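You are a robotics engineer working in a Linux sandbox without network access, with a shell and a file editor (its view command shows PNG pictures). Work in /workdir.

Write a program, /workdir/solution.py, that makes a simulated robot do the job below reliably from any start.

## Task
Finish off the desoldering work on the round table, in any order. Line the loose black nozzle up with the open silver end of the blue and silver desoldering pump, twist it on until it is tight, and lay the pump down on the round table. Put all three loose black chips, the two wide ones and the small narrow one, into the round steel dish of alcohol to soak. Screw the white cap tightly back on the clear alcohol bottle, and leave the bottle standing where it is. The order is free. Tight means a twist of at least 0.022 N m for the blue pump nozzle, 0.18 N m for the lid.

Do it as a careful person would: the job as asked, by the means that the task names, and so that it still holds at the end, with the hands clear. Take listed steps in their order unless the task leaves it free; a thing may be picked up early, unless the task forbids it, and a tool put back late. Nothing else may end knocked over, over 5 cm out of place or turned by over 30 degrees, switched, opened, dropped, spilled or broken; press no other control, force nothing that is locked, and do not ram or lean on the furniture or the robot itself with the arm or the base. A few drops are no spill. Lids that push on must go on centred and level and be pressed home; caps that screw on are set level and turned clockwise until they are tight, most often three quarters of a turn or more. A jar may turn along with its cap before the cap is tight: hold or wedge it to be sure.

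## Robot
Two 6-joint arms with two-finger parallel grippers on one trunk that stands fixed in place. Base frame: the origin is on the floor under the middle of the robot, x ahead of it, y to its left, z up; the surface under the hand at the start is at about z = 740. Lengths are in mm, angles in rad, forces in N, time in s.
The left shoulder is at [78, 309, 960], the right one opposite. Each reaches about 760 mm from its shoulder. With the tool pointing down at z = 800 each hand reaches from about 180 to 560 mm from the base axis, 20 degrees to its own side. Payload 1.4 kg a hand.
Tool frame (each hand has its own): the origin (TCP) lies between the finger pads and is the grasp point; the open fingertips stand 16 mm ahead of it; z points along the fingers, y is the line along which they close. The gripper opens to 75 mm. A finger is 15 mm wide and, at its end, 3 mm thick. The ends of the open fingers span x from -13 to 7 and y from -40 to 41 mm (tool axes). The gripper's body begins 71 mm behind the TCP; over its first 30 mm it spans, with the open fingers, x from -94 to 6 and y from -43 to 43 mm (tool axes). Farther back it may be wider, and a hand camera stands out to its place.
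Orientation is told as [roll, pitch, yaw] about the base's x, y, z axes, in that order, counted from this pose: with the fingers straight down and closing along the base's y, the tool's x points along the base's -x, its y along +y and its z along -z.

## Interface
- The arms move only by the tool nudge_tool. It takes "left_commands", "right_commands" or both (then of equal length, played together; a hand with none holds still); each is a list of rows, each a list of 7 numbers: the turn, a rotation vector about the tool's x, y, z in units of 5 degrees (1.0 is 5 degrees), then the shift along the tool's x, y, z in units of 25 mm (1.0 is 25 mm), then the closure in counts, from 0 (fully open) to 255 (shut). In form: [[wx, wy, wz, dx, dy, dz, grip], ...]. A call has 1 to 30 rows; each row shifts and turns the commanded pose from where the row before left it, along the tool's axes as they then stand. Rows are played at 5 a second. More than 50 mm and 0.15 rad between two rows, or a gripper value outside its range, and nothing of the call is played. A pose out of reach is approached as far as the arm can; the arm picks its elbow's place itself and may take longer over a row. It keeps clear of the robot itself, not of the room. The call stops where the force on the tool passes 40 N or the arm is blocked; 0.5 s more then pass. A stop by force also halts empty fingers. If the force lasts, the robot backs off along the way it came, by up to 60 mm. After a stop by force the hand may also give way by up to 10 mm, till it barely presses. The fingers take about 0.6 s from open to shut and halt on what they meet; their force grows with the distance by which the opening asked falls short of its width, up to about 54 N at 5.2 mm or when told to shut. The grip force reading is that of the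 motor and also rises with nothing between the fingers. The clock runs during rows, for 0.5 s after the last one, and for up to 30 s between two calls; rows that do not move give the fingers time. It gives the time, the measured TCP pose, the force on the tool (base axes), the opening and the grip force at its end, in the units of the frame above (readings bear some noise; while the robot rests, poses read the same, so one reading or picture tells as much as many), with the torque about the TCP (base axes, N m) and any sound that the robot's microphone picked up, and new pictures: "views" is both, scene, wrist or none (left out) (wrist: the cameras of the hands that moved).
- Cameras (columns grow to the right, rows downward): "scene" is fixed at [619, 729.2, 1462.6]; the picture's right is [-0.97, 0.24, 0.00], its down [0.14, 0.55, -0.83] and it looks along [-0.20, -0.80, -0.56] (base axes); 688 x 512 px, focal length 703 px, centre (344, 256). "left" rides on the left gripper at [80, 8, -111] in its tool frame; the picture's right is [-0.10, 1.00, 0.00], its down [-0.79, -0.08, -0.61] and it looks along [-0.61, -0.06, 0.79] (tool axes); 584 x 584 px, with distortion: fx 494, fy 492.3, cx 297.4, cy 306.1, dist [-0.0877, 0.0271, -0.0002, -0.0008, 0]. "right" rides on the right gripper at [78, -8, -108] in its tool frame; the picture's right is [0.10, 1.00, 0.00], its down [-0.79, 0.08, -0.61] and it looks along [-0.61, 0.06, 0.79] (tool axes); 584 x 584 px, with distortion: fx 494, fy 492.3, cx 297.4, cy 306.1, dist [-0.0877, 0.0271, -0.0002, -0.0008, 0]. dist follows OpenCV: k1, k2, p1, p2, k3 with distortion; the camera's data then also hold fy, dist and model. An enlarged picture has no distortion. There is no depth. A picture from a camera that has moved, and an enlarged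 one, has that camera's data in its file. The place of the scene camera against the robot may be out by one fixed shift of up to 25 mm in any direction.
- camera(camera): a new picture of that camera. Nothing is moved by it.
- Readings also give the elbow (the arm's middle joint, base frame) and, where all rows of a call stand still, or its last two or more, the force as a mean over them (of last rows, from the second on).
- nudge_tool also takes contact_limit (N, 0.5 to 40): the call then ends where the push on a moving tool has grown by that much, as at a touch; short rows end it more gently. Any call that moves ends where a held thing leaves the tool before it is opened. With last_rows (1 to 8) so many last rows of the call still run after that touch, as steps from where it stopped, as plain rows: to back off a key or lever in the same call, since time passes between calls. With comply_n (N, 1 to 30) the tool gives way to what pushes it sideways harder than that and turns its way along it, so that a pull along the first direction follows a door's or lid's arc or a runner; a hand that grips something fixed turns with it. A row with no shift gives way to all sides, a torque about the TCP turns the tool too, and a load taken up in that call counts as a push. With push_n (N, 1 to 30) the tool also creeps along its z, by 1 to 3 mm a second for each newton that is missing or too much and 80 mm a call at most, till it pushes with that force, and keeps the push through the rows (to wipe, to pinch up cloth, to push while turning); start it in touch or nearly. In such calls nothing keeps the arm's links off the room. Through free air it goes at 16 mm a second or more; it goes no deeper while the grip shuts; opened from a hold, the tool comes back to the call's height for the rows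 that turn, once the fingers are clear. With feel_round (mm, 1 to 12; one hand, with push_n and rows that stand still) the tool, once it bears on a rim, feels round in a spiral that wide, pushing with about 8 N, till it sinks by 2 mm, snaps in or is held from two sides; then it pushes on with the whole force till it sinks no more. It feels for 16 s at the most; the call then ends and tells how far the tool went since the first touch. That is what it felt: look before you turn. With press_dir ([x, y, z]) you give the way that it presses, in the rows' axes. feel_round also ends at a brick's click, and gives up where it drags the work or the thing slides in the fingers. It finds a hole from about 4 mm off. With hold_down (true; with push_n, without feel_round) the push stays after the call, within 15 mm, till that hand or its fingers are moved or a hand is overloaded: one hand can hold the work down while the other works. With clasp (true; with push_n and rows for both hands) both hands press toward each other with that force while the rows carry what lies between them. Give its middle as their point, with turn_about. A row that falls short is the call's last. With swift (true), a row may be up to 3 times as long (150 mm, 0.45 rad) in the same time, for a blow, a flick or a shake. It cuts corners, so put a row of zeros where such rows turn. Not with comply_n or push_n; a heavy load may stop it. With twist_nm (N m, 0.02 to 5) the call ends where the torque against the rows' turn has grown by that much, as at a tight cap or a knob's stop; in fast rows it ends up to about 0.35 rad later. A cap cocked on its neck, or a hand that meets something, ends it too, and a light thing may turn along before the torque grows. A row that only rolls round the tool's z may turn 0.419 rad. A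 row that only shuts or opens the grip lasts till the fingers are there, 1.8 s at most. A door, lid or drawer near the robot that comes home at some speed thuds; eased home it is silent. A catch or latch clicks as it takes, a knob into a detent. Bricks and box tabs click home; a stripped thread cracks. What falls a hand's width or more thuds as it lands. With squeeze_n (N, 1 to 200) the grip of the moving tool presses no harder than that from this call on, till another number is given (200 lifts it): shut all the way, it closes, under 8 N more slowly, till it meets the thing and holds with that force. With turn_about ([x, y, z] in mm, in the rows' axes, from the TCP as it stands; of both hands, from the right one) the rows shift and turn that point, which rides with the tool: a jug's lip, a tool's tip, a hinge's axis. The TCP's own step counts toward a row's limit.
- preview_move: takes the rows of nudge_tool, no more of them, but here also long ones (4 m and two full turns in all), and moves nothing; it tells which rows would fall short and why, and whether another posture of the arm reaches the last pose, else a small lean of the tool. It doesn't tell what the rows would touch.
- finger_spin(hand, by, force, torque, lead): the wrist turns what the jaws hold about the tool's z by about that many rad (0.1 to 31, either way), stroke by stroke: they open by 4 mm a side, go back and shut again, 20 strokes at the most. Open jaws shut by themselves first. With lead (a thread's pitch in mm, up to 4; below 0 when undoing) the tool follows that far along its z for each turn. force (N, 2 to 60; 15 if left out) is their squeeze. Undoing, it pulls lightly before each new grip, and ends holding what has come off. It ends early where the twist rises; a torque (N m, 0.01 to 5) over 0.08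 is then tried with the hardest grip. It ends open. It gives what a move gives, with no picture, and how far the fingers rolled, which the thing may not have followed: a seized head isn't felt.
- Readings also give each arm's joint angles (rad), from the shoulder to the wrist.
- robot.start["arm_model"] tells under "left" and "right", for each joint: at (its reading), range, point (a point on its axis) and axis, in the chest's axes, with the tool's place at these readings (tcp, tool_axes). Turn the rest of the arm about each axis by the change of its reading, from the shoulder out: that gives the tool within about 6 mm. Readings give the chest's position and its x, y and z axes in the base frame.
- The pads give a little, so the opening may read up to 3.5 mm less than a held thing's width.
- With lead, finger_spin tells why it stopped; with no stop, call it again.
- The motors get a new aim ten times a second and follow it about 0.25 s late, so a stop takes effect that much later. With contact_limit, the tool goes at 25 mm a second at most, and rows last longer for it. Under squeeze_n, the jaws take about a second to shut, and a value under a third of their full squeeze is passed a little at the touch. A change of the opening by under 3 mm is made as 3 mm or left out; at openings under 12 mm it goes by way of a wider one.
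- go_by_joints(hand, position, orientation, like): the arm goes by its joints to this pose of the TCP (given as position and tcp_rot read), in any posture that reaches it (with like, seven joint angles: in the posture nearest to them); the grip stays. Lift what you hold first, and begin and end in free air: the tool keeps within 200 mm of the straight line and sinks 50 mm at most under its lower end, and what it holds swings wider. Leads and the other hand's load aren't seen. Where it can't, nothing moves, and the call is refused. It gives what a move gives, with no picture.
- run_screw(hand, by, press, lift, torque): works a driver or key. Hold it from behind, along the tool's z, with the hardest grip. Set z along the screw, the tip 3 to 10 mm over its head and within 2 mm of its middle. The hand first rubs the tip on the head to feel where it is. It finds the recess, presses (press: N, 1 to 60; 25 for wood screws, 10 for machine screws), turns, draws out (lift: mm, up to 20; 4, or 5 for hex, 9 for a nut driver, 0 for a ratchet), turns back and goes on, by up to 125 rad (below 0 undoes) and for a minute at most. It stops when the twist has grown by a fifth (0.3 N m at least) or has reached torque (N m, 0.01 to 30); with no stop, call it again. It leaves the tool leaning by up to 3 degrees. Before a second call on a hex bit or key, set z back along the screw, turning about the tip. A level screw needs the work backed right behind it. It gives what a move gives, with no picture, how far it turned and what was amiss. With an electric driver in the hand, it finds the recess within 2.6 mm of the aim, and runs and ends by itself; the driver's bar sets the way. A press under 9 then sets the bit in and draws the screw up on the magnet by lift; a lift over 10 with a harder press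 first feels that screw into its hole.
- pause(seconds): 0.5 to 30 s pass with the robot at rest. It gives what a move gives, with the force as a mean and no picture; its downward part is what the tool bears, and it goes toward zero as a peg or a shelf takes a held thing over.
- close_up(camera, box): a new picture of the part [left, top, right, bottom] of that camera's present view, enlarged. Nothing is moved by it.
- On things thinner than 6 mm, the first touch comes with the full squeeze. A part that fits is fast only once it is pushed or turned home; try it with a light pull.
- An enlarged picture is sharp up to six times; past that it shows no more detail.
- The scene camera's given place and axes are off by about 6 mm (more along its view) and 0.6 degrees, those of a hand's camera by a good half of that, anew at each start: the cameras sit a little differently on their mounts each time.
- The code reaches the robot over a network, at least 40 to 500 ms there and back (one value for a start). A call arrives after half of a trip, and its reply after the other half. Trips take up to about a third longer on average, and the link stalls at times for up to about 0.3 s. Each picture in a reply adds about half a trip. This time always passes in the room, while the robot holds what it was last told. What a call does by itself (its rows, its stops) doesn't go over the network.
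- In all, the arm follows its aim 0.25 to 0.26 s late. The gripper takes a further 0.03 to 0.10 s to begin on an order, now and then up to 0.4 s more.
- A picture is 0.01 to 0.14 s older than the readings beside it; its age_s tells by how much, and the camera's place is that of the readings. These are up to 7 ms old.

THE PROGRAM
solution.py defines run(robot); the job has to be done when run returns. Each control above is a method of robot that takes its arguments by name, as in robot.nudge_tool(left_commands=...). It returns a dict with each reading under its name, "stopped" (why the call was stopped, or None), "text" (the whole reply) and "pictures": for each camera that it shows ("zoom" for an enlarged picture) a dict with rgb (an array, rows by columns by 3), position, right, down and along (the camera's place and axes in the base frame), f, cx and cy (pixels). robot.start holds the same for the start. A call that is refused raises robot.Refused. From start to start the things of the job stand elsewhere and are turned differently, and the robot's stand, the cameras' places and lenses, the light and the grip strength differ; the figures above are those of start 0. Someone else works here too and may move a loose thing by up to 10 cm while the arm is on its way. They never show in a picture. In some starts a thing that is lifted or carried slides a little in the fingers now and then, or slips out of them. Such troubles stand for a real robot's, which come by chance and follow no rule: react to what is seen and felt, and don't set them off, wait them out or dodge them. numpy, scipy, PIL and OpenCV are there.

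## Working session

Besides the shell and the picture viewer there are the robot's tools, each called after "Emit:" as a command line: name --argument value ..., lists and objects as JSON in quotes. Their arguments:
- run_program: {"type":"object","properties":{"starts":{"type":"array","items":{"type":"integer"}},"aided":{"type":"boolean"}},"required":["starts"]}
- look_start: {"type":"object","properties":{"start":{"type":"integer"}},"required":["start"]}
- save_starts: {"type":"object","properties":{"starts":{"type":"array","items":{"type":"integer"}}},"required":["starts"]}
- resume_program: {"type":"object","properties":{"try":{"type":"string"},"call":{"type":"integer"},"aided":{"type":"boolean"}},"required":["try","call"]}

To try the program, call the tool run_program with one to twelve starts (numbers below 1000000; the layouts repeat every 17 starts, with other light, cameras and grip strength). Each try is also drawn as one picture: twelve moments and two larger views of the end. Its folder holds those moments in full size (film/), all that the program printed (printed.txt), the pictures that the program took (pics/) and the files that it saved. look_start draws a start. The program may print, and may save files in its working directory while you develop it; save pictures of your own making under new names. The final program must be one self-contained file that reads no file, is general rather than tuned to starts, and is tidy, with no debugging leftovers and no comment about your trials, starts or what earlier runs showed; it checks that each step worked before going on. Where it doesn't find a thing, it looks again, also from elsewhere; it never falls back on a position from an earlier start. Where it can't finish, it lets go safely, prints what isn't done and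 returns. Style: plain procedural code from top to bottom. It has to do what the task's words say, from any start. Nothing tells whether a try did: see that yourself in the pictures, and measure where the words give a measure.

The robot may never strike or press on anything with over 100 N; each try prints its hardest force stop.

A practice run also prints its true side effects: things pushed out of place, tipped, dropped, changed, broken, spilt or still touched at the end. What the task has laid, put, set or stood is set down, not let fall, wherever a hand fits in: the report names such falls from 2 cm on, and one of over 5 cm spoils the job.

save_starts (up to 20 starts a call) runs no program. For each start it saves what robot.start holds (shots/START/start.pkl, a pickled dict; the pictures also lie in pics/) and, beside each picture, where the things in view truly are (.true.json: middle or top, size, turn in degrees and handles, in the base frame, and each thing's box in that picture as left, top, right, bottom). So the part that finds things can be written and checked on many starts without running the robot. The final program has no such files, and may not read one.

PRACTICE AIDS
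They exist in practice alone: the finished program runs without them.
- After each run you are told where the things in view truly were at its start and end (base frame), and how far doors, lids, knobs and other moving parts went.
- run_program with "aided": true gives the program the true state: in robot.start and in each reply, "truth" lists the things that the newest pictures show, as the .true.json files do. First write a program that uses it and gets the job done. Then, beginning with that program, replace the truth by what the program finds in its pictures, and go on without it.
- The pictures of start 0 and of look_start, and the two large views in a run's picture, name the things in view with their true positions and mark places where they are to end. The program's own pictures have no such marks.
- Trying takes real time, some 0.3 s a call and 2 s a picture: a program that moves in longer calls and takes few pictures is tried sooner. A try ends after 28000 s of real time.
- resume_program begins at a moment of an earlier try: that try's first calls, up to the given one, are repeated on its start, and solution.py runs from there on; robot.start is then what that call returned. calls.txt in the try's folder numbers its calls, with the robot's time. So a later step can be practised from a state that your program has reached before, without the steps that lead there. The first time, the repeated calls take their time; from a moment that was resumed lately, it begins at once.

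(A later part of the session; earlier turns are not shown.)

```bash
cd /workdir; sed -n 900,1450p solution.py
```

```text
    """The pixels of an outline's points, the outline's normals there, and the size of a pixel in mm."""
    pixels = project(view, points)
    tangents = project(view, points + 0.1 * directions) - pixels
    normals = tangents[:, ::-1] * [1, -1] / (np.linalg.norm(tangents, axis=1)[:, None] + 1e-9)
    return pixels, normals, norm(points.mean(0) - view["C"]) / view["K"][0, 0]


def edge_scores(view, points, directions, shifts):
    """For each of some shifts of an outline, how well it then lies on edges."""
    _, normals, pixel_size = edge_normals(view, points, directions)
    tone = np.sqrt(blur(view["tone"], 0.25 / pixel_size))
    pixels = project(view, points + shifts[:, None])
    sides = [(pixels + side / pixel_size * normals).astype(np.float32) for side in (-0.4, 0.4)]
    inner, outer = (cv2.remap(tone, side, None, cv2.INTER_LINEAR, borderMode=cv2.BORDER_REPLICATE) for side in sides)
    strength = np.linalg.norm(outer - inner, axis=2) * cv2.remap(view["free"], sides[0], None, cv2.INTER_LINEAR)
    return (strength / (strength + 0.06)).mean(1)


def find_edges(view, points, directions, reach):
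    """For points of an outline: the nearby edge's pixel, its normal in mm per pixel, and its weight."""
    pixels, normals, pixel_size = edge_normals(view, points, directions)
    steps = np.arange(-int(reach / pixel_size) - 3, int(reach / pixel_size) + 4)
    profiles, free = 0, 1
    for slide in (-2, -1, 0, 1, 2):
        places = ((pixels + slide * normals[:, ::-1] * [1, -1])[:, None] + steps[:, None] * normals[:, None]).astype(np.float32)
        profiles = profiles + cv2.remap(view["tone"], places[..., 0], places[..., 1], cv2.INTER_LINEAR) / 5
        free = free * cv2.remap(view["free"], places[..., 0], places[..., 1], cv2.INTER_LINEAR)
    profiles = np.sqrt(cv2.GaussianBlur(profiles, (5, 1), 0.9))
    strength = np.linalg.norm(profiles[:, 2:] - profiles[:, :-2], axis=2) * (free[:, 1:-1] > 0.99)
    favoured = np.minimum(strength, 0.05 + 0.2 * strength) * np.exp(-0.5 * (steps[1:-1] * pixel_size / reach) ** 2)
    best = favoured[:, 1:-1].argmax(1) + 1
    before, peak, after = (strength[np.arange(len(best)), best + k] for k in (-1, 0, 1))
    offsets = steps[best + 1] + np.clip(0.5 * (after - before) / np.maximum(2 * peak - after - before, 1e-6), -1, 1)
    return pixels + offsets[:, None] * normals, normals * pixel_size, peak / (peak + 0.03)


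def fit_round(views, shape, origin, axis, spread):
    """Place a round thing by its edges.  Returns its origin, its axis and the share of edges that agree.

    spread tells how far the origin (three values, mm) and the axis (rad) may be from the guess.
    """
    axis = unit(axis)
    tilts = np.linalg.svd(axis[None])[2][1:]

    def placed(x):
        return origin + x[:3] * spread[:3], unit(axis + spread[3] * x[3:] @ tilts)

    def misfit(x):
        return np.concatenate([((project(view, outline(view, *placed(x), shape)[0]) - pixels) * normals).sum(1)
                               for view, (pixels, normals, _) in zip(views, edges)])

    steps = np.arange(-3 * spread[:3].max(), 3 * spread[:3].max(), 0.4)
    starts = np.array(list(product(steps, steps))) @ np.linalg.pinv(views[0]["R"][:, :2].T * spread[:3]).T
    starts = starts[np.linalg.norm(starts, axis=1) < 3]
    scores = np.mean([edge_scores(view, *outline(view, origin, axis, shape), starts * spread[:3]) for view in views], 0)
    x = np.r_[starts[np.argmax(scores - 0.004 * (starts ** 2).sum(1))], 0, 0]
    for reach in (1.2, 0.7, 0.5):
        edges = [find_edges(view, *outline(view, *placed(x), shape), reach) for view in views]
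        weights, limit = np.concatenate([edge[2] for edge in edges]), 0.5 * reach
        x = x + least_squares(lambda change: np.r_[weights * limit * np.tanh(misfit(x + change) / limit), 0.3 * (x + change)],
                              np.zeros(5), max_nfev=15).x
    return *placed(x), float(np.mean((np.abs(misfit(x)) < 0.3) & (weights > 0.35)))


def from_tool(view):
    """A hand's view in that hand's tool frame."""
    return dict(view, C=arms[view["hand"]]["eye"], R=arms[view["hand"]]["eye_axes"])


# ---------------------------------------------------------------- keeping clear

CLUTTER_HEIGHT = 32.0              # the tools and leads that lie about stay under this
TRUNK_FRONT = 165.0                # the robot's own body stays behind this x
CAMERA = np.array([87.0, 0.0, -122.0])
PARKED = np.array([-1.2, -0.07, 1.78, 1.42, 1.57, 0.0])


def hand_points(width):
    """Points all over a hand that is open by width, in its tool frame."""
    points = []
    for z in np.arange(TIP, -70, -5.0):
        back, thick = (np.interp(-z, -FINGER[:, 0], FINGER[:, k]) for k in (1, 2))
        points += [[x, side * (width / 2 + y), z]
                   for x, y, side in product(np.linspace(7, back, int((7 - back) / 12) + 2), (0, thick), (-1, 1))]
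    points += product(np.linspace(7, -94, 7), np.linspace(-44, 44, 7), (-58, -100, -150, -200))
    points += [CAMERA + [27, 35, 27] * unit(way) for way in product((-1, 0, 1), repeat=3) if any(way)]
    return np.array(points + [[30, 0, -115]])


def body_points(thing):
    """Points all over a thing as it lies on the table."""
    return np.array([place + radius * heading(angle) + height * UP for place, radius, top in footprint(thing)
                     for angle in np.arange(8) * np.pi / 4 for height in (0, top)])


def obstacles(leave_out=None):
    """The things on the table as upright tubes: x, y, inner radius, outer radius, height."""
    return np.array([[*place[:2], -np.inf, radius, height] for thing in state["things"] if thing is not leave_out
                     for place, radius, height in footprint(thing)]).reshape(-1, 5)


def room(points, tubes):
    """How far points stay from the tubes."""
    radial = np.linalg.norm(points[:, None, :2] - tubes[:, :2], axis=2)
    beside = np.maximum(radial - tubes[:, 3], tubes[:, 2] - radial)
    return np.maximum(beside, points[:, 2:] - TABLE_Z - tubes[:, 4]).min(initial=np.inf)


def edge_room(points):
    return TABLE_RADIUS - np.linalg.norm((points - state["table"])[..., :2], axis=-1)


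def table_places(margin):
    """Places all over the table, at least margin from its edge."""
    places = region(state["table"], TABLE_RADIUS, 25.0, 0.0).reshape(-1, 3).astype(float)
    return places[edge_room(places) > margin]


def map_clutter(views):
    """Note where the table bears anything but the things of the job."""
    grid = region(state["table"], TABLE_RADIUS, 2.0, 8.0)
    seen = features(views, grid)
    other = cv2.morphologyEx((seen["other"] * seen["known"] > 0.8).astype(np.uint8), cv2.MORPH_OPEN, np.ones((2, 2)))
    points = grid[::2, ::2][other[::2, ::2] > 0]
    tubes = obstacles()
    apart = np.linalg.norm(points[:, None, :2] - tubes[:, :2], axis=2) > tubes[:, 3] + np.clip(0.7 * tubes[:, 4], 6, 35)
    state["clutter"] = cKDTree(points[apart.all(1) & (edge_room(points) > 18), :2])


def clutter_room(points):
    """How far the low ones of some points stay from the clutter."""
    return state["clutter"].query(points[points[:, 2] < TABLE_Z + CLUTTER_HEIGHT, :2])[0].min(initial=np.inf)


def raised(hand, q, level):
    position, rotation = true_chain(hand, q)[:2]
    return q if position[2] >= level else solve_joints(hand, np.r_[position[:2], level], rotation, q, margin=0.08)[0]


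def hand_and_load(hand):
    """Points all over a hand and what it holds, in its tool frame."""
    held = arms[hand]["held"]
    return np.vstack([hand_points(opening(hand))] + ([held["points"]] if held else []))


def placed_at(points, position, rotation):
    return position + points @ rotation.T


def go(hand, q):
    """Go up, across and down to the joint readings q, no higher than it takes to pass over everything."""
    if q is None:
        raise Trouble(f"the {hand} arm cannot reach a place it needs")
    other = other_than(hand)
    other_hand = [[x, y, -np.inf, 8, z - TABLE_Z] for x, y, z in placed_at(hand_and_load(other)[::3], *tool_pose(other))]
    tubes = np.vstack([obstacles(), other_hand, [0, 0, -np.inf, np.inf, CLUTTER_HEIGHT]])
    points, start, options = hand_and_load(hand), read_joints(hand), []
    for level in np.arange(TABLE_Z + 60, TABLE_Z + 320, 20):
        first, last = raised(hand, start, level), raised(hand, q, level)
        free = min(room(placed_at(points, *true_chain(hand, joints)[:2]), tubes) for joints in np.linspace(first, last, 30))
        options.append((free, first, last))
        if free > 18:
            break
    free, first, last = max(options, key=lambda option: round(option[0]))
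    if free < 0:
        raise Trouble(f"the way of the {hand} hand is blocked")
    if first is not start:
        line(hand, *true_chain(hand, first)[:2])
    swing(hand, last, 0.6 if arms[hand]["held"] else 1.0)
    if last is not q:
        line(hand, *true_chain(hand, q)[:2])
    check_arrival(hand, true_chain(hand, q)[0], 30)


def travel(hand, position, rotation):
    forget_fix(hand)
    go(hand, posture(hand, position, rotation, 0.01))


def park(hand):
    """Swing an arm out to its side, where it hides none of the table from the scene camera."""
    if norm(tool_pose(hand)[0] - true_chain(hand, PARKED)[0]) > 30:
        go(hand, PARKED)


# ---------------------------------------------------------------- keeping track of the things

KINDS = ["dish", "bottle", "cap", "pump", "nozzle", "wide chip", "wide chip", "narrow chip"]

# How well a thing must match in one picture from close by, and within how many mm of its place.
STILL_THERE = {"dish": (0.33, 8), "bottle": (0.48, 8), "cap": (0.52, 5), "pump": (0.25, 10), "nozzle": (0.65, 5),
               "wide chip": (0.3, 3), "narrow chip": (0.35, 3), "fallen cap": (0.5, 6), "rolled cap": (0.3, 8),
               "fallen nozzle": (0.3, 8)}

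# The edges of the round things, as fit_round takes them, from the middle of the foot or the mouth.
SHAPES = {
    "cap": [("far", 13.6, 15.5), ("near", 14.0, 0.0)],
    "fallen cap": [("far", 14.0, 15.5), ("near", 13.8, 0.5)],
    "bottle": [("whole", 24.85, 70.1), ("sides", 26.05, 30, 88), ("far", 25.4, 94.9), ("near", 13.7, 116)],
    "cap on bottle": [("sides", 13.8, 2, 14), ("near", 13.8, 0), ("near", 13.6, 15.5)],
    "nozzle": [("near", 9.84, 0), ("far", 9.96, 4.67), ("whole", 1.99, 26.3), ("whole", 0.9, 26.3),
               ("sides", 3.18, 13, 21), ("near", 3.2, 10.5)],
    "mouth": [("whole", 9.25, 0), ("sides", 9.5, -15, -40), ("near", 9.9, -10.35)],
}


def without(view, thing):
    """A view in which the part that a thing covers does not count."""
    hull = cv2.convexHull(project(view, body_points(thing)).clip(-5000, 5000).astype(np.int32))
    return dict(view, free=cv2.fillConvexPoly(view["free"].copy(), hull, 0))


def find_all(views):
    """Find those things on the table that the job still needs."""
    state["things"] = []
    for kind in state["sought"]:
        thing = find_on_table(views, kind, state["things"])
        if thing["score"] >= FOUND[thing["kind"]]:
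            state["things"].append(thing)
            if kind in ("dish", "bottle"):
                views = [without(view, thing) for view in views]
    map_clutter(views)


def look_over_table(detour=0):
    """New pictures of the whole table, by both hands and the scene camera."""
    views = []
    for hand in HANDS:
        views += [register(view) or view for view in survey_views(hand, detour)]
        park(hand)
    views += [scene_close_up(state["table"] + [-110, dy, 0], 210) for dy in (-130, 130)]
    return [prepare(view) for view in views]


def find_things(views):
    """Find the things in some views of the table and, if one is missing, with more views from elsewhere."""
    find_all(views)
    if len(state["things"]) < len(state["sought"]):
        state["detours"] += 1
        find_all(views + look_over_table(state["detours"]))


def on_table(kind):
    return any(thing["kind"] == kind for thing in state["things"])


def things_of(kind):
    if not on_table(kind):
        raise Trouble(f"the {kind} was not found")
    return [thing for thing in state["things"] if thing["kind"] == kind]


def thing_of(kind):
    return things_of(kind)[0]


def zoom_on(view, point, reach):
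    """An enlarged part of a hand's view that was just taken."""
    half = reach * view["K"][0, 0] / norm(point - view["C"])
    centre = np.clip(project(view, point), half, len(view["rgb"]) - half)
    zoom = prepare(dict(hand_view(view["hand"], [*(centre - half), *(centre + half)]), C=view["C"], R=view["R"]))
    return dict(zoom, free=np.ones_like(zoom["free"]))


def sight(hand, thing):
    """Make sure from close by that a thing is still in its place.  Returns the hand's view.

    Less is asked of a thing that was missed like this before and has since been found again.
    """
    kind, place, view = thing["kind"], thing["place"], prepare(look(hand))
    least, slack = STILL_THERE[kind]
    if kind in SHAPES:
        height, reach = (85, 50) if kind == "bottle" else (10, 30)
        zoom = zoom_on(view, at_height(place, height), reach)
        foot, _, score = fit_round([zoom], SHAPES[kind], place, UP, np.array([2.5, 2.5, 0.01, 0.003]))
        matches = [dict(place=foot, score=score)]
    elif kind in RINGS:
        matches = [find([view], kind, place, 12)]
    else:
        shades = [dict(view, tone=gain * view["tone"]) for gain in (1.0, 1.5, 0.75)]    # for shadow and for glare
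        matches = (refine_flat([shade], thing, 14) if kind in LOOKS else fit_nozzle([shade], place) for shade in shades)
        slant = norm((view["C"] - place)[:2]) / (view["C"][2] - TABLE_Z)
        slack += 7 * max(slant - 1, 0)    # at a slant a thing's front passes for its top
    doubts = min(state["doubted"].count(kind), 3)
    for match in matches:
        if match["score"] >= least * 0.8 ** doubts and norm(match["place"] - place) <= slack + 1.5 * doubts:
            if kind in SHAPES or kind in RINGS:
                thing["place"] = match["place"]
            return view
    state["doubted"].append(kind)
    raise Trouble(f"the {kind} is not where it was")


# ---------------------------------------------------------------- picking up and setting down

HOVER = 60.0
PLAY = 13.0                        # the fingers come down this much wider than the thing
# For each kind: its width between the fingers, their gap over the table, and their squeeze in N.
GRIPS = {"cap": (27.5, 2.0, 30), "nozzle": (19.7, 0.8, 15), "pump": (19.0, 2.0, 45), "wide chip": (31.0, 0.8, 20),
         "narrow chip": (19.0, 0.8, 20), "fallen cap": (27.5, 2.0, 30), "rolled cap": (27.5, 2.0, 30),
         "fallen nozzle": (19.7, 2.0, 15)}
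# The yaws, against a thing's own, at which the fingers can close on it, unless it is round.
SIDES = {"pump": (0.0, np.pi), "fallen nozzle": (0.0, np.pi), "rolled cap": (0.0, np.pi),
         "wide chip": (-np.pi / 2, np.pi / 2, 0.0, np.pi), "narrow chip": (-np.pi / 2, np.pi / 2, 0.0, np.pi)}
CHIP_OUTLINES = {"wide chip": (15.5, -17.5, 11.0), "narrow chip": (9.5, -4.0, 4.0)}    # half length, least and most y
PUMP_GRIP = 28.0                   # the pump is held this far from its middle, clear of its button
PUMP_HALF = 76.5


def crosswise(thing, way):
    """Whether a way has a chip by its long sides instead of its ends."""
    return thing["kind"] in CHIP_OUTLINES and abs(np.cos(way[1])) > 0.7


def span(thing, way):
    """A thing's width between the fingers."""
    return np.ptp(CHIP_OUTLINES[thing["kind"]][1:]) if crosswise(thing, way) else GRIPS[thing["kind"]][0]


def grasp_pose(thing, way):
    """The tool's pose for holding a thing on the table in a way (hand, yaw against the thing's, lean)."""
    _, yaw, lean = way
    rotation = attitude(thing["yaw"] + yaw, lean)
    point = thing["place"] - (PUMP_GRIP * heading(thing["yaw"]) if thing["kind"] == "pump" else 0)
    if crosswise(thing, way):
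        point = point + np.mean(CHIP_OUTLINES[thing["kind"]][1:]) * heading(thing["yaw"] + np.pi / 2)
    position = point - rotation @ [0.5 + np.clip(8 * lean, -5, 5), 0, TIP]
    position[2] = TABLE_Z + GRIPS[thing["kind"]][1] - min((rotation @ [x, 0, TIP])[2] for x in (7, -6))
    return position, rotation


def grasp_cost(thing, way):
    """How awkward a grasp is; infinite if it is out of reach or the hand would touch something."""
    position, rotation = grasp_pose(thing, way)
    q = posture(way[0], position, rotation)
    if q is None or posture(way[0], position + HOVER * UP, rotation, 0.03) is None:
        return np.inf
    points = placed_at(hand_points(span(thing, way) + PLAY), position, rotation)
    free = room(points, obstacles(thing))
    if free < 1:
        return np.inf
    return 0.25 * max(16 - free, 0) ** 2 + 0.5 * max(8 - clutter_room(points), 0) ** 2 + abs(q[5]) + 10 * max(0.9 - q[2], 0)


def cheapest(thing, ways):
    """Of ways (hand, yaw, lean), which are listed with a cost of their own, the least whole cost and its way."""
    failed = [way for kind, way in state["failed"] if kind == thing["kind"]]
    return min(((cost + grasp_cost(thing, way) + 8 * failed.count(way), way) for cost, way in ways), default=(np.inf, None))


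def every_way(thing):
    sides = SIDES.get(thing["kind"], np.arange(8) * np.pi / 4)
    return [(15 * abs(lean - 0.25) + 30 * abs(skew), (hand, side + skew, lean))
            for hand, side, skew, lean in product(HANDS, sides, (0, -0.25, 0.25), (-0.2, 0.0, 0.25, 0.4, 0.55, 0.7))]


def any_yaw(hand, lean):
    return [(0, (hand, yaw, lean)) for yaw in np.arange(24) * np.pi / 12]


def grasp(hand, name, width, squeeze):
    """Shut the fingers on a thing that is so wide."""
    set_grip(hand, 0, squeeze)
    if abs(opening(hand) - width + 0.8) > 2.7:
        raise Trouble(f"the fingers missed the {name}")


def pick_up(thing, way):
    """Take a thing off the table, looking on the way."""
    hand, _, lean = way
    width, squeeze = span(thing, way), GRIPS[thing["kind"]][2]
    position, rotation = grasp_pose(thing, way)
    state["failed"].append((thing["kind"], way))    # until it has worked
    travel(hand, position + HOVER * UP, rotation)
    set_grip(hand, width + PLAY)
    sight(hand, thing)
    position, rotation = grasp_pose(thing, way)
    line(hand, position + 30 * UP, rotation)
    settle(hand, position + 28 * UP, rotation, 2.5)
    line(hand, position + 7 * UP, rotation, 7)
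    if thing["kind"] in SHAPES:
        sight(hand, thing)
    else:
        look(hand)
    position, rotation = grasp_pose(thing, way)
    settle(hand, position + 3 * UP, rotation)
    line(hand, position, rotation, 2, touching=True)
    grasp(hand, thing["kind"], width, squeeze)
    position, rotation = tool_pose(hand)
    position = position + rotation[:, 1] * (rotation[:, 1] @ (grasp_pose(thing, way)[0] - position))
    thing.update(way=way, lean=lean, width=opening(hand), points=(body_points(thing) - position) @ rotation,
                 foot=(thing["place"] - position) @ rotation, axis=UP @ rotation)
    state["things"] = [other for other in state["things"] if other is not thing]
    arms[hand]["held"] = thing
    line(hand, position + 20 * UP, rotation, 5)
    state["failed"].pop()


def let_go(hand, width):
    arms[hand]["held"] = None
    set_grip(hand, width)


def lower(hand, thing):
    """Carry what a hand holds to where the thing is to lie, and open the fingers there."""
    position, rotation = grasp_pose(thing, thing["way"])
    travel(hand, position + HOVER * UP, rotation)
    look(hand)
    line(hand, position + 10 * UP, rotation, 10)
    settle(hand, position + 6 * UP, rotation, 2.0, 2)
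    line(hand, position - 3 * UP, rotation, 2, touching=True)
    check_arrival(hand, position, 8)
    play(hand, [read_joints(hand)], touching=True)    # stop pressing, or the opened hand would spring down
    let_go(hand, thing["width"] + PLAY)
    state["things"].append(thing)


def lift(hand, height):
    position, rotation = tool_pose(hand)
    line(hand, position + height * UP, rotation)


def free_spots(thing):
    """A held thing as it could be set down, with a cost for each place: the free and near ones come first."""
    options = []
    for place, yaw in product([thing["place"], *table_places(20)], (0, -0.6, 0.6, -1.2, 1.2)):
        there = dict(thing, place=place, yaw=thing["yaw"] + yaw)
        points = placed_at(thing["points"], *grasp_pose(there, thing["way"]))
        free = min(room(points, obstacles()), clutter_room(points), edge_room(points).min() - 15)
        options.append((3 * max(15 - free, 0) + norm(place - thing["place"]) / 20 + 3 * abs(yaw), there))
    return sorted(options, key=lambda option: option[0])


def set_down(hand):
    """Set what a hand holds down on a free part of the table, near where it was taken."""
    thing = arms[hand]["held"]
    lower(hand, min(free_spots(thing)[:150], key=lambda option: option[0] + grasp_cost(option[1], thing["way"]))[1])
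    lift(hand, HOVER)


def pick_up_anyhow(thing):
    cost, way = cheapest(thing, every_way(thing))
    if cost == np.inf:
        raise Trouble(f"the {thing['kind']} cannot be reached")
    pick_up(thing, way)
    return way[0]


def best_way(thing, ways):
    """The best of some ways to take a thing.  If none will do where it lies, it is shifted for the next attempt."""
    cost, way = cheapest(thing, ways)
    if cost < np.inf:
        return way
    hand = pick_up_anyhow(thing)
    for limit, (cost, there) in product((15, 40), free_spots(thing)):
        if cost < 25 and grasp_cost(there, thing["way"]) < limit and any(grasp_cost(there, way) < limit for _, way in ways):
            lower(hand, there)
            lift(hand, HOVER)
            break
    raise Trouble(f"the {thing['kind']} lay where it could not be taken in the right way")


# ---------------------------------------------------------------- standing fallen things up

TIPPING_LEANS = (-0.55, 0.8)       # a hand can lean so far either way with its fingertips on the table
TIPPINGS = {"fallen nozzle": 1, "fallen cap": 2, "rolled cap": 1}    # how often a thing has to be tipped to stand


def plan_tipping(thing):
    """A held thing as it would lie on a free spot at which the hand can lean all the way over."""
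    hand, yaw, _ = thing["way"]
    ways = [(hand, yaw, lean) for lean in (*TIPPING_LEANS, 0.0, thing["lean"])]
    points, options = hand_points(thing["width"] + PLAY), []
    for place, roll in product(table_places(25), np.linspace(-1.6, 1.6, 13)):
        if norm((place - arms[hand]["points"][0])[:2]) < 490:
            there = dict(thing, place=place, yaw=bearing(hand, place) + roll - yaw)
            swept = np.vstack([placed_at(points, *grasp_pose(there, way)) for way in ways])
            free = min(room(swept, obstacles()), clutter_room(swept), edge_room(place) - 18, swept[:, 0].min() - TRUNK_FRONT)
            options.append((free, there))
    for free, there in sorted(options, key=lambda option: -option[0]):
        if free > 5 and all(grasp_cost(there, way) < np.inf for way in ways):
            return there
    raise Trouble(f"there is no room to stand the {thing['kind']} up")


def stand_up(kind):
    """If a thing has fallen over, take it to a free spot, hold it across its rim there and tip it upright."""
    thing = next((thing for thing in state["things"] if thing["kind"] in ("fallen " + kind, "rolled " + kind)), None)
    if thing is None:
        return
    pick_up_anyhow(thing)
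    hand, yaw, _ = thing["way"]
    thing = plan_tipping(thing)
    lower(hand, thing)
    leans = TIPPING_LEANS if np.cos(yaw) > 0 else TIPPING_LEANS[::-1]
    (begin, begin_rotation), (end, end_rotation) = (grasp_pose(thing, (hand, yaw, lean)) for lean in leans)
    for _ in range(TIPPINGS[thing["kind"]]):
        lift(hand, 4)
        settle(hand, begin + 4 * UP, begin_rotation)
        line(hand, begin, begin_rotation, 2, touching=True)
        grasp(hand, thing["kind"], GRIPS[kind][0], GRIPS[kind][2])
        lift(hand, 12)
        settle(hand, end + 12 * UP, end_rotation, 2.0)
        line(hand, end, end_rotation, 2, touching=True)
        set_grip(hand, thing["width"] + PLAY)
    lift(hand, HOVER)
    park(hand)
    set_grip(hand, 75)
    find_things(look_over_table())
    if not on_table(kind):
        raise Trouble(f"the {kind} does not stand")


# ---------------------------------------------------------------- screwing things on

SNUG = 0.25                        # a thing is tight when a new stroke meets its torque within this turn


def hold_of(lean, foot):
    """How an upright thing sits in a hand that leans by so much and has it at a point of its tool frame."""
    return dict(lean=lean, foot=np.array(foot, float), axis=UP @ attitude(0, lean))


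def aligned(hold, yaw, point, axis=UP):
    """The tool's pose, at about a yaw, that has the foot of a held thing at a point and along an axis."""
    rotation = attitude(yaw, hold["lean"])
    rotation = turn(np.cross(rotation @ hold["axis"], axis)) @ rotation
    return point - rotation @ hold["foot"], rotation


def yaws_round(hand, point):
    return bearing(hand, point) + np.linspace(2.8, -2.8, 43)


def reached(hand, hold, point, yaws, back):
    """For each of some yaws, whether a hand can have a held thing at a point, and draw back from there."""
    poses = [aligned(hold, yaw, point) for yaw in yaws]
    return np.array([posture(hand, position, rotation) is not None
                     and posture(hand, position - back * rotation[:, 2], rotation) is not None for position, rotation in poses])


def draw_back(hand, distance):
    position, rotation = tool_pose(hand)
    line(hand, position - distance * rotation[:, 2], rotation, 10)


def longest_stroke(yaws, allowed):
    """The first and the last of the longest unbroken run of allowed yaws."""
    best = run = []
    for yaw, good in zip(yaws, allowed):
        run = run + [yaw] if good else []
```

```bash
cd /workdir; sed -n 1450,1954p solution.py
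```

```text
        run = run + [yaw] if good else []
        best = max(best, run, key=len)
    return (best[0], best[-1]) if best else (0.0, 0.0)


def stroke_range(hand, point, lean):
    """The highest and the lowest yaw between which a hand can turn with its fingertips at a point."""
    yaws = yaws_round(hand, point)
    return longest_stroke(yaws, reached(hand, hold_of(lean, [0, 0, TIP]), point, yaws, 30))


def foot_of(hand, hold):
    position, rotation = tool_pose(hand)
    return position + rotation @ hold["foot"]


def yaw_of(hand):
    """The tool's present yaw, as the angle within half a turn of its bearing."""
    position, rotation = tool_pose(hand)
    towards = bearing(hand, position)
    return towards + wrap(np.arctan2(-rotation[0, 1], rotation[1, 1]) - towards)


def measure_hold(hand, view, thing, height_spread):
    """Find how a round thing sits between the fingers."""
    zoom = from_tool(zoom_on(view, foot_of(hand, thing) + 10 * UP, 30))
    foot, axis, agree = fit_round([zoom], SHAPES[thing["kind"]], thing["foot"], thing["axis"], np.array([3.0, 0.7, height_spread, 0.05]))
    if agree < 0.55:
        raise Trouble(f"the {thing['kind']} sits askew in the {hand} hand")
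    thing.update(foot=foot, axis=axis)


def twist(hand, hold, point, axis, yaw, torque=None):
    """Turn the tool to a yaw about an axis through a point.  True if it met the given torque on the way."""
    q, path, now = read_joints(hand), [], yaw_of(hand)
    for share in np.linspace(now, yaw, int(abs(yaw - now) / 0.12) + 2)[1:]:
        q = solve_joints(hand, *aligned(hold, share, point, axis), q)[0]
        path.append(q)
    return play(hand, path, arms[hand]["grip"] == 255, **({"twist_nm": torque} if torque else {}))


def tightening_stroke(hand, hold, point, axis, yaws, torque, last_pull):
    """Turn a gripped thing from the first to the last of two yaws.  True if it would not turn any more.

    The hand springs back a little from a stop by torque, so a tight thing gets a last pull without one.
    """
    tight = twist(hand, hold, point, axis, yaws[1], torque) and yaw_of(hand) > yaws[0] - SNUG
    if tight:
        twist(hand, hold, point, axis, yaw_of(hand) - last_pull)
    return tight


# ---------------------------------------------------------------- the cap

RIM = 132.5                        # heights on the bottle: its rim, and the foot of the cap on the thread
SEAT = 122.0
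BOTTLE_WIDTH = 52.5
BOTTLE_HOLD = hold_of(-1.0, [0.5, 0, 10])    # from the side, with the camera above the hand
BOTTLE_HOLD_HEIGHT = 76.0
STAND_OFF = 55.0
CAP_TWIST = 0.33


def cap_ways(bottle):
    """The ways to take the cap in which a hand can also bring it to the bottle, best the nearer hand with little lean."""
    neck = at_height(bottle["place"], RIM)
    hands = sorted(HANDS, key=lambda hand: norm(neck - arms[hand]["points"][0]))
    return [(20 * rank, way) for rank, (lean, hand) in enumerate(product((0.19, 0.3, 0.4, 0.5), hands))
            if np.subtract(*stroke_range(hand, neck, lean)) >= 0.8 for _, way in any_yaw(hand, lean)]


def seat_cap(hand, cap, bottle):
    """Set the cap level on the neck, so that it sinks down to the thread.  The hand faces the table, to see much of it."""
    first, last = stroke_range(hand, at_height(bottle["place"], RIM), cap["lean"])
    yaw = max(np.linspace(first - 0.4, last + 0.4, 20), key=lambda yaw: heading(yaw) @ (state["table"] - bottle["place"]))
    travel(hand, *aligned(cap, yaw, at_height(bottle["place"], RIM + 25)))
    measure_hold(hand, sight(hand, bottle), cap, 1.0)
    for touch in range(36):
        if touch % 3 == 0:
            line(hand, *aligned(cap, yaw, at_height(bottle["place"], RIM + 7)), 5)
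            measure_hold(hand, sight(hand, bottle), cap, 0.5)
        neck = at_height(bottle["place"], RIM) + 0.25 * (touch // 5) * heading(2.4 * touch)
        settle(hand, *aligned(cap, yaw, neck + 3 * UP), 0.8, 6)
        line(hand, *aligned(cap, yaw, neck - 6 * UP), 2, touching=True)
        if foot_of(hand, cap)[2] < neck[2] - 3:
            line(hand, *aligned(cap, yaw, at_height(neck, SEAT - 2)), 2, touching=True)
            if foot_of(hand, cap)[2] < TABLE_Z + SEAT + 3:
                return
        line(hand, *aligned(cap, yaw, neck + 6 * UP), 3)
    raise Trouble("the cap does not sink onto the bottle's neck")


def put_cap_on():
    bottle, cap = thing_of("bottle"), thing_of("cap")
    way = best_way(cap, cap_ways(bottle))
    hand = way[0]
    pick_up(cap, way)
    seat_cap(hand, cap, bottle)
    let_go(hand, 50)
    draw_back(hand, 40)
    park(hand)
    set_grip(hand, 75)


def plan_tightening(bottle):
    """One hand's yaw for holding the bottle, and the other's hold and strokes for turning the cap from the side."""
    holder, turner = sorted(HANDS, key=lambda hand: norm(bottle["place"] - arms[hand]["points"][0]))
    body, neck, tubes = at_height(bottle["place"], BOTTLE_HOLD_HEIGHT), at_height(bottle["place"], SEAT), obstacles(bottle)
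    yaws = yaws_round(holder, body)
    holds = [(yaw, placed_at(hand_points(75), *aligned(BOTTLE_HOLD, yaw, body)))
             for yaw in yaws[reached(holder, BOTTLE_HOLD, body, yaws, STAND_OFF)]]
    options, yaws = [], yaws_round(turner, neck)
    for lean in (0.8, 1.0, 1.15, 1.3):
        wrench = hold_of(lean, (2 * heading(0) - 11 * UP) @ attitude(0, lean))
        hands = [placed_at(hand_points(55), *aligned(wrench, yaw, neck)) for yaw in yaws]
        allowed = reached(turner, wrench, neck, yaws, STAND_OFF) & [room(points, tubes) > 12 for points in hands]
        for hold_yaw, holding in holds:
            if min(room(holding, tubes), clutter_room(holding)) > 8:
                tree = cKDTree(holding)
                first, last = longest_stroke(yaws, [good and tree.query(points)[0].min() > 22 for good, points in zip(allowed, hands)])
                cost = -min(first - last, 1.3) + 0.5 * abs(lean - 1.1) + 0.1 * abs(wrap(hold_yaw - (first + last) / 2))
                options.append((cost, hold_yaw, wrench, first, max(last, first - 1.4)))
    if not options or min(option[0] for option in options) > -0.2:
        raise Trouble("there is no room for both hands at the bottle")
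    return holder, *min(options, key=lambda option: option[0])[1:]


def hold_bottle(hand, bottle, yaw):
    """Take the standing bottle by its body."""
    position, rotation = aligned(BOTTLE_HOLD, yaw, at_height(bottle["place"], BOTTLE_HOLD_HEIGHT))
    travel(hand, position - STAND_OFF * rotation[:, 2], rotation)
    sight(hand, bottle)
    position, rotation = aligned(BOTTLE_HOLD, yaw, at_height(bottle["place"], BOTTLE_HOLD_HEIGHT))
    settle(hand, position - 45 * rotation[:, 2], rotation, 2.0, 3)
    line(hand, position, rotation, 8)
    look(hand)
    settle(hand, position, rotation)
    grasp(hand, "bottle", BOTTLE_WIDTH, 30)


def find_cap_on_bottle(hand, foot, spread):
    """The foot of the cap on the bottle, seen from the side."""
    zoom = zoom_on(hand_view(hand), foot + 8 * UP, 24 + 3 * spread)
    foot, _, agree = fit_round([zoom], SHAPES["cap on bottle"], foot, UP, np.array([spread, spread, spread, 0.02]))
    if agree < 0.5:
        raise Trouble("the cap was not seen on the bottle")
    return foot


def tighten_cap():
    """Hold the bottle with one hand and turn the cap with the other, until a fresh grip cannot move it."""
    bottle = thing_of("bottle")
    holder, hold_yaw, wrench, first, last = plan_tightening(bottle)
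    turner = other_than(holder)
    hold_bottle(holder, bottle, hold_yaw)
    foot = at_height(bottle["place"], SEAT)
    position, rotation = aligned(wrench, first, foot)
    travel(turner, position - STAND_OFF * rotation[:, 2], rotation)
    set_grip(turner, 55)
    foot = find_cap_on_bottle(turner, foot, 4.0)
    for _ in range(int(8 / (first - last)) + 3):
        line(turner, *aligned(wrench, first, foot), 8)
        foot = find_cap_on_bottle(turner, foot, 2.0)
        settle(turner, *aligned(wrench, first, foot), 2.0, 3)
        grasp(turner, "cap on the bottle", GRIPS["cap"][0], 38)
        off_the_neck = foot_of(turner, wrench)[2] > foot[2] - 5    # lower down the fingers would hold the bottle too
        tight = tightening_stroke(turner, wrench, foot - UP, UP, (first, last), CAP_TWIST, 0.12) and off_the_neck
        set_grip(turner, 55)
        if tight:
            break
        twist(turner, wrench, foot, UP, first)
    draw_back(turner, STAND_OFF)
    set_grip(holder, 75)
    draw_back(holder, STAND_OFF)
    if not tight:
        raise Trouble("the cap did not get tight")


def close_bottle():
    stand_up("cap")
    if on_table("cap"):
        put_cap_on()
    tighten_cap()
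    state["sought"].remove("cap")


# ---------------------------------------------------------------- the nozzle

NOZZLE_LEAN = 0.19                 # with this lean the wrist alone turns the fingertips about the upright
NOZZLE_TWIST = 0.05
MOUTH_HEIGHT = 206.0
NOZZLE_HOLD = hold_of(NOZZLE_LEAN, [1.5, 0, 16.5])


def upright_pose(hand, mouth, roll):
    """The pose in which a hand holds the pump upright with its silver end at a point."""
    rotation = attitude(bearing(hand, mouth) + roll, np.pi / 2)
    return mouth - rotation @ [PUMP_GRIP - PUMP_HALF, 0, 8], rotation


def holder_points():
    """Points all over a hand and the pump in it, in its tool frame."""
    return np.vstack([hand_points(35), list(product((-50, 0, 50, 115), (-12, 12), (-4, 20)))])


def plan_meeting(holder, turner):
    """Where the pump's mouth is to be held for the other hand to turn in long strokes, and the holder's roll."""
    base, reaches = arms[turner]["points"][0], np.arange(280, 441, 20)
    strokes = [np.subtract(*stroke_range(turner, at_height(base + [reach, 0, 0], MOUTH_HEIGHT), NOZZLE_LEAN)) for reach in reaches]
    points, options = holder_points(), []
    for x, y, roll in product(np.arange(300, 461, 20), np.arange(-200, 201, 20), (-0.3, 0.0, 0.3)):
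        mouth = at_height((x, y), MOUTH_HEIGHT)
        stroke = np.interp(norm((mouth - base)[:2]), reaches, strokes, 0, 0)
        position, rotation = upright_pose(holder, mouth, roll)
        if stroke > 1.5 and posture(holder, position, rotation, 0.12) is not None:
            free = room(placed_at(points, position, rotation), obstacles())
            options.append((3 * max(28 - free, 0) + max(100 - edge_room(mouth), 0) + 15 * max(3 - stroke, 0) + 10 * abs(roll), x, y, roll))
    if not options:
        raise Trouble("there is no room to hold the pump upright")
    _, x, y, roll = min(options)
    return at_height((x, y), MOUTH_HEIGHT), roll


def wait_aside(hand, begin, end):
    """Carry the nozzle level to a place over free table that is well off the other hand's way between two poses."""
    holder = other_than(hand)
    way = np.linspace(posture(holder, *begin), posture(holder, *end), 8)
    swept = cKDTree(np.vstack([placed_at(holder_points(), *true_chain(holder, q)[:2]) for q in way])[:, :2])
    options = []
    for place, roll in product(table_places(0), (0.0, -0.8, 0.8, -1.5, 1.5)):
        position, rotation = aligned(arms[hand]["held"], bearing(hand, place) + roll, at_height(place, 55))
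        points = placed_at(hand_and_load(hand), position, rotation)
        apart = swept.query(points[:, :2])[0].min()
        if apart > 30 and room(points, obstacles()) > 15:
            free = min(room(place[None], obstacles()), clutter_room(place[None]), edge_room(place) - 20, 50)
            options.append((4 * max(58 - apart, 0) - free + 5 * abs(roll), position, rotation))
    for _, position, rotation in sorted(options, key=lambda option: option[0]):
        if posture(hand, position, rotation) is not None:
            return travel(hand, position, rotation)
    raise Trouble("there is no room to wait with the nozzle")


def find_mouth(turner, mouth, yaws):
    """The middle and the axis of the upright pump's mouth, with or without the nozzle on it, from three sides."""
    top, shape = (0.0, SHAPES["mouth"]) if arms[turner]["held"] else (4.67, SHAPES["nozzle"] + SHAPES["mouth"][1:])
    zooms = []
    for yaw in yaws:
        travel(turner, *aligned(NOZZLE_HOLD, yaw, mouth + 32 * UP))
        zooms.append(zoom_on(look(turner), mouth, 35))
    heights = mouth[2] - TABLE_Z + np.arange(-12, 13, 2.0)
    found = [(*find_rings(zooms, [(height + top, 9.5)], mouth, 12, 0.6), height) for height in heights]
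    place, _, height = max(found, key=lambda entry: entry[1])
    mouth, axis, agree = fit_round(zooms, shape, at_height(place, height), UP, np.array([2, 2, 2, 0.1]))
    if agree < 0.55:
        raise Trouble("the pump's mouth was not found")
    return mouth, axis


def mouth_of(holder):
    """Where the mouth of the held pump is, and its axis, by the holder's readings."""
    position, rotation = tool_pose(holder)
    pump = arms[holder]["held"]
    return position + rotation @ pump["mouth"], rotation @ pump["bore"]


def note_mouth(holder, mouth, axis):
    position, rotation = tool_pose(holder)
    arms[holder]["held"].update(mouth=(mouth - position) @ rotation, bore=axis @ rotation)


def start_thread(holder, turner, nozzle, yaw):
    """Set the nozzle on the mouth and turn it until a light pull shows that the thread has taken."""
    for depth in (3, 5, 5, 7):
        mouth, axis = mouth_of(holder)
        line(turner, *aligned(nozzle, yaw_of(turner), mouth + 20 * axis, axis))
        twist(turner, nozzle, mouth + 20 * axis, axis, yaw)
        view = look(turner)
        measure_hold(turner, view, nozzle, 1.0)
        mouth, axis, agree = fit_round([zoom_on(view, mouth, 35)], SHAPES["mouth"], mouth, axis, np.array([2, 2, 0.5, 0.02]))
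        if agree < 0.5:
            raise Trouble("the pump's mouth is not where it was")
        note_mouth(holder, mouth, axis)
        line(turner, *aligned(nozzle, yaw, mouth + 5 * axis, axis), 5)
        settle(turner, *aligned(nozzle, yaw, mouth + 3 * axis, axis), 1.0)
        line(turner, *aligned(nozzle, yaw, mouth - depth * axis, axis), 2, touching=True)
        twist(turner, nozzle, mouth - depth * axis, axis, yaw - 1.4, NOZZLE_TWIST)
        line(turner, *aligned(nozzle, yaw_of(turner), mouth + 9 * axis, axis), 4, touching=True)
        if (foot_of(turner, nozzle) - mouth_of(holder)[0]) @ axis < 3.5:
            line(turner, *aligned(nozzle, yaw_of(turner), mouth, axis), 4, touching=True)
            return
    raise Trouble("the nozzle's thread does not take")


def grip_nozzle_on_pump(holder, turner, yaw):
    """Bring the open fingers round the nozzle on the pump at a yaw, and shut them; lower down if they slide off."""
    for deeper in (0.0, 1.5, 3.0):
        mouth, axis = mouth_of(holder)
        twist(turner, NOZZLE_HOLD, mouth + 3 * axis, axis, yaw)
        zoom = zoom_on(look(turner), mouth, 35)
        foot, axis, agree = fit_round([zoom], SHAPES["nozzle"], mouth, axis, np.array([2, 2, 0.5, 0.02]))
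        if agree < 0.6:
            raise Trouble("the nozzle is not on the pump")
        settle(turner, *aligned(NOZZLE_HOLD, yaw, foot - deeper * axis, axis), 1.0)
        set_grip(turner, 0, GRIPS["nozzle"][2])
        if abs(opening(turner) - GRIPS["nozzle"][0] + 0.7) < 2:
            return foot - deeper * axis, axis
        set_grip(turner, 40)
    raise Trouble("the fingers missed the nozzle on the pump")


def screw_on_nozzle():
    """Hold the pump upright in one hand and screw the nozzle on with the other, until a fresh grip cannot move it."""
    stand_up("nozzle")
    pump = thing_of("pump")
    way = best_way(pump, [(20 * abs(skew), (hand, np.pi + skew, 0.0)) for hand in HANDS for skew in (0, -0.12, 0.12, -0.24, 0.24)])
    holder, turner = way[0], other_than(way[0])
    mouth, roll = plan_meeting(holder, turner)
    upright = upright_pose(holder, mouth, roll)
    if on_table("nozzle"):
        pick_up(thing_of("nozzle"), best_way(thing_of("nozzle"), any_yaw(turner, NOZZLE_LEAN)))
        wait_aside(turner, grasp_pose(pump, way), upright)
    pick_up(pump, way)
    travel(holder, *upright)
    settle(holder, *upright, 2.0, 3)
    first, last = stroke_range(turner, mouth, NOZZLE_LEAN)
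    note_mouth(holder, *find_mouth(turner, mouth, np.linspace(last + 0.4, first, 3)))
    nozzle = arms[turner]["held"]
    if nozzle:
        start_thread(holder, turner, nozzle, first)
        arms[turner]["held"] = None
        twist(turner, nozzle, *mouth_of(holder), last, NOZZLE_TWIST)
    set_grip(turner, 40)
    for _ in range(int(10 / (first - last)) + 3):
        foot, axis = grip_nozzle_on_pump(holder, turner, first)
        tight = tightening_stroke(turner, NOZZLE_HOLD, foot, axis, (first, last), NOZZLE_TWIST, 0.35)
        set_grip(turner, 40)
        if tight:
            break
    draw_back(turner, 45)
    park(turner)
    set_down(holder)
    if not tight:
        raise Trouble("the nozzle did not get tight")
    state["sought"].remove("nozzle")


# ---------------------------------------------------------------- the chips

DISH_INNER = 41.0
DISH_FLOOR = 3.5


def chip_points(chip):
    half, low, high = CHIP_OUTLINES[chip["kind"]]
    along, across = heading(chip["yaw"]), heading(chip["yaw"] + np.pi / 2)
    return np.array([chip["place"] + x * along + y * across
                     for x, y in product(np.linspace(-half, half, 7), np.linspace(low, high, 7))])


def chip_ways(chip, dish):
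    """The ways to take a chip, best by its ends, with a hand that also reaches the dish; and their costs."""
    return [(cost + 12 * crosswise(chip, way), way) for cost, way in every_way(chip)
            if norm((dish["place"] - arms[way[0]]["points"][0])[:2]) < 515 + 170 * way[2]]


def plan_release(hand, chip, dish):
    """A pose low in the dish, clear of its wall, from which the chip comes to lie beside the others.

    Also returns the patch that the chip will cover, counted from the middle of the dish.
    """
    wall = np.array([[*dish["place"][:2], DISH_INNER, *SIZES["dish"]]])
    in_hand = (chip_points(chip) - chip["place"]) @ grasp_pose(chip, chip["way"])[1] + chip["foot"]
    points = np.vstack([hand_points(chip["width"] + 6), in_hand])
    soaking, others = cKDTree(np.reshape(state["soaking"], (-1, 2))), obstacles(dish)
    spots = [np.zeros(3)] + [radius * heading(angle) for radius in (6, 11, 16, 20, 24) for angle in np.arange(18) * np.pi / 9]
    options = []
    for roll, lean in product(np.linspace(-1.9, 1.9, 15), (-0.1, 0.0, 0.1, 0.25, 0.4, 0.55, 0.7)):
        rotation = attitude(bearing(hand, dish["place"]) + roll, lean)
        offsets, corners = points @ rotation.T, in_hand @ rotation.T
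        middle = np.r_[corners.mean(0)[:2], corners[:, 2].min()]
        if posture(hand, at_height(dish["place"], 70) - middle, rotation, 0.15) is None:
            continue
        low = offsets[offsets[:, 2] < middle[2] + SIZES["dish"][1]]
        for spot in spots:
            patch = (spot + corners - middle)[:, :2]
            overlap = np.mean(soaking.query(patch)[0] < 4)
            for drop in (3.0, 7.0, 11.0):
                position = at_height(dish["place"] + spot, DISH_FLOOR + drop) - middle
                fall = drop + corners[:, 2].mean() - middle[2]
                cost = 40 * max(4 - room(position + low, wall), 0) + 80 * overlap + 0.04 * fall ** 2 - 0.7 * norm(spot)
                options.append((cost + 20 * (lean > 0.6), position, rotation, patch))
    for _, position, rotation, patch in sorted(options, key=lambda option: option[0]):
        if room(placed_at(points, position, rotation), others) > 8 and posture(hand, position + 65 * UP, rotation) is not None:
            return position, rotation, patch
    raise Trouble("the dish cannot be reached")


def check_left_in_dish(hand, dish):
    """Over the dish again: it must still stand where the hand went into it, and the fingers must be empty."""
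    sight(hand, dish)
    set_grip(hand, 0, 10)
    if opening(hand) > 3:
        set_grip(hand, opening(hand) + PLAY)
        raise Trouble("the chip clung to the fingers")


def note_soaking(kind):
    state["carried"].remove(kind)
    state["sought"].remove(kind)


def soak_chip(kind):
    """Take the handiest chip of a kind off the table and let it go low in the dish."""
    dish = thing_of("dish")
    if kind in state["carried"] and not on_table(kind):
        print(f"The {kind} that was on its way into the dish is not on the table: it is taken to lie in the dish.")
        return note_soaking(kind)
    chip = min(things_of(kind), key=lambda chip: cheapest(chip, chip_ways(chip, dish))[0])
    way = best_way(chip, chip_ways(chip, dish))
    hand = way[0]
    pick_up(chip, way)
    position, rotation, patch = plan_release(hand, chip, dish)
    before = dish["place"]
    state["carried"].append(kind)
    travel(hand, position + 65 * UP, rotation)
    sight(hand, dish)
    position = position + dish["place"] - before
    settle(hand, position + 50 * UP, rotation, 1.5)
    line(hand, position + 25 * UP, rotation, 8)
    settle(hand, position + 20 * UP, rotation, 1.5, 2)
    line(hand, position + 4 * UP, rotation, 8, touching=True)
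    line(hand, position - UP, rotation, 2, touching=True)
    check_arrival(hand, position, 12)
    let_go(hand, chip["width"] + 6)
    state["soaking"].append(patch)
    line(hand, position + 65 * UP, rotation, 10)
    check_left_in_dish(hand, dish)
    note_soaking(kind)


def soak_wide_chip():
    soak_chip("wide chip")


def soak_narrow_chip():
    soak_chip("narrow chip")


# ---------------------------------------------------------------- the whole job

ROUNDS = 6                         # how often a step is tried


def clear_hands():
    """Take both hands away, the upper one first, and set down whatever they hold."""
    low_hand, high_hand = sorted(HANDS, key=lambda hand: tool_pose(hand)[0][2])
    for hand in HANDS:
        if arms[hand]["grip"] == 255 and not arms[hand]["held"]:
            set_grip(hand, opening(hand) + 15)
    park(high_hand)
    for hand in (low_hand, high_hand):
        if arms[hand]["held"]:
            set_down(hand)
        park(hand)
        if arms[hand]["grip"]:
            set_grip(hand, 75)


def attempt(name, step):
    """Try a step, beginning with the hands clear and, after any trouble, with a new look over the table."""
    try:
        if not state["calibrated"]:
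            views = survey()
            state["calibrated"] = True
            find_things(views)
        else:
            clear_hands()
            if state["unsure"]:
                find_things(look_over_table())
        state["unsure"] = False
        step()
    except (Trouble, state["robot"].Refused, ValueError, IndexError, cv2.error) as trouble:
        print(f"An attempt to {name} failed: {trouble}.")
        state["unsure"] = True
    return not state["unsure"]


def run(robot):
    state.update(robot=robot, readings=dict(robot.start), calibrated=False, unsure=False, detours=0,
                 sought=list(KINDS), doubted=[], failed=[], carried=[], soaking=[])
    steps = [("screw the cap on the bottle", close_bottle), ("screw the nozzle on the pump", screw_on_nozzle),
             ("put a wide chip into the dish", soak_wide_chip), ("put a wide chip into the dish", soak_wide_chip),
             ("put the narrow chip into the dish", soak_narrow_chip)]
    for _ in range(ROUNDS):
        steps = [(name, step) for name, step in steps if not attempt(name, step)]
    for _ in range(ROUNDS):
        try:
            clear_hands()
            break
        except (Trouble, robot.Refused) as trouble:
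            print(f"Could not take the hands away: {trouble}.")
    for name, _ in steps:
        print(f"Not done: {name}.")
    if not steps:
        print("All steps are done.")
```

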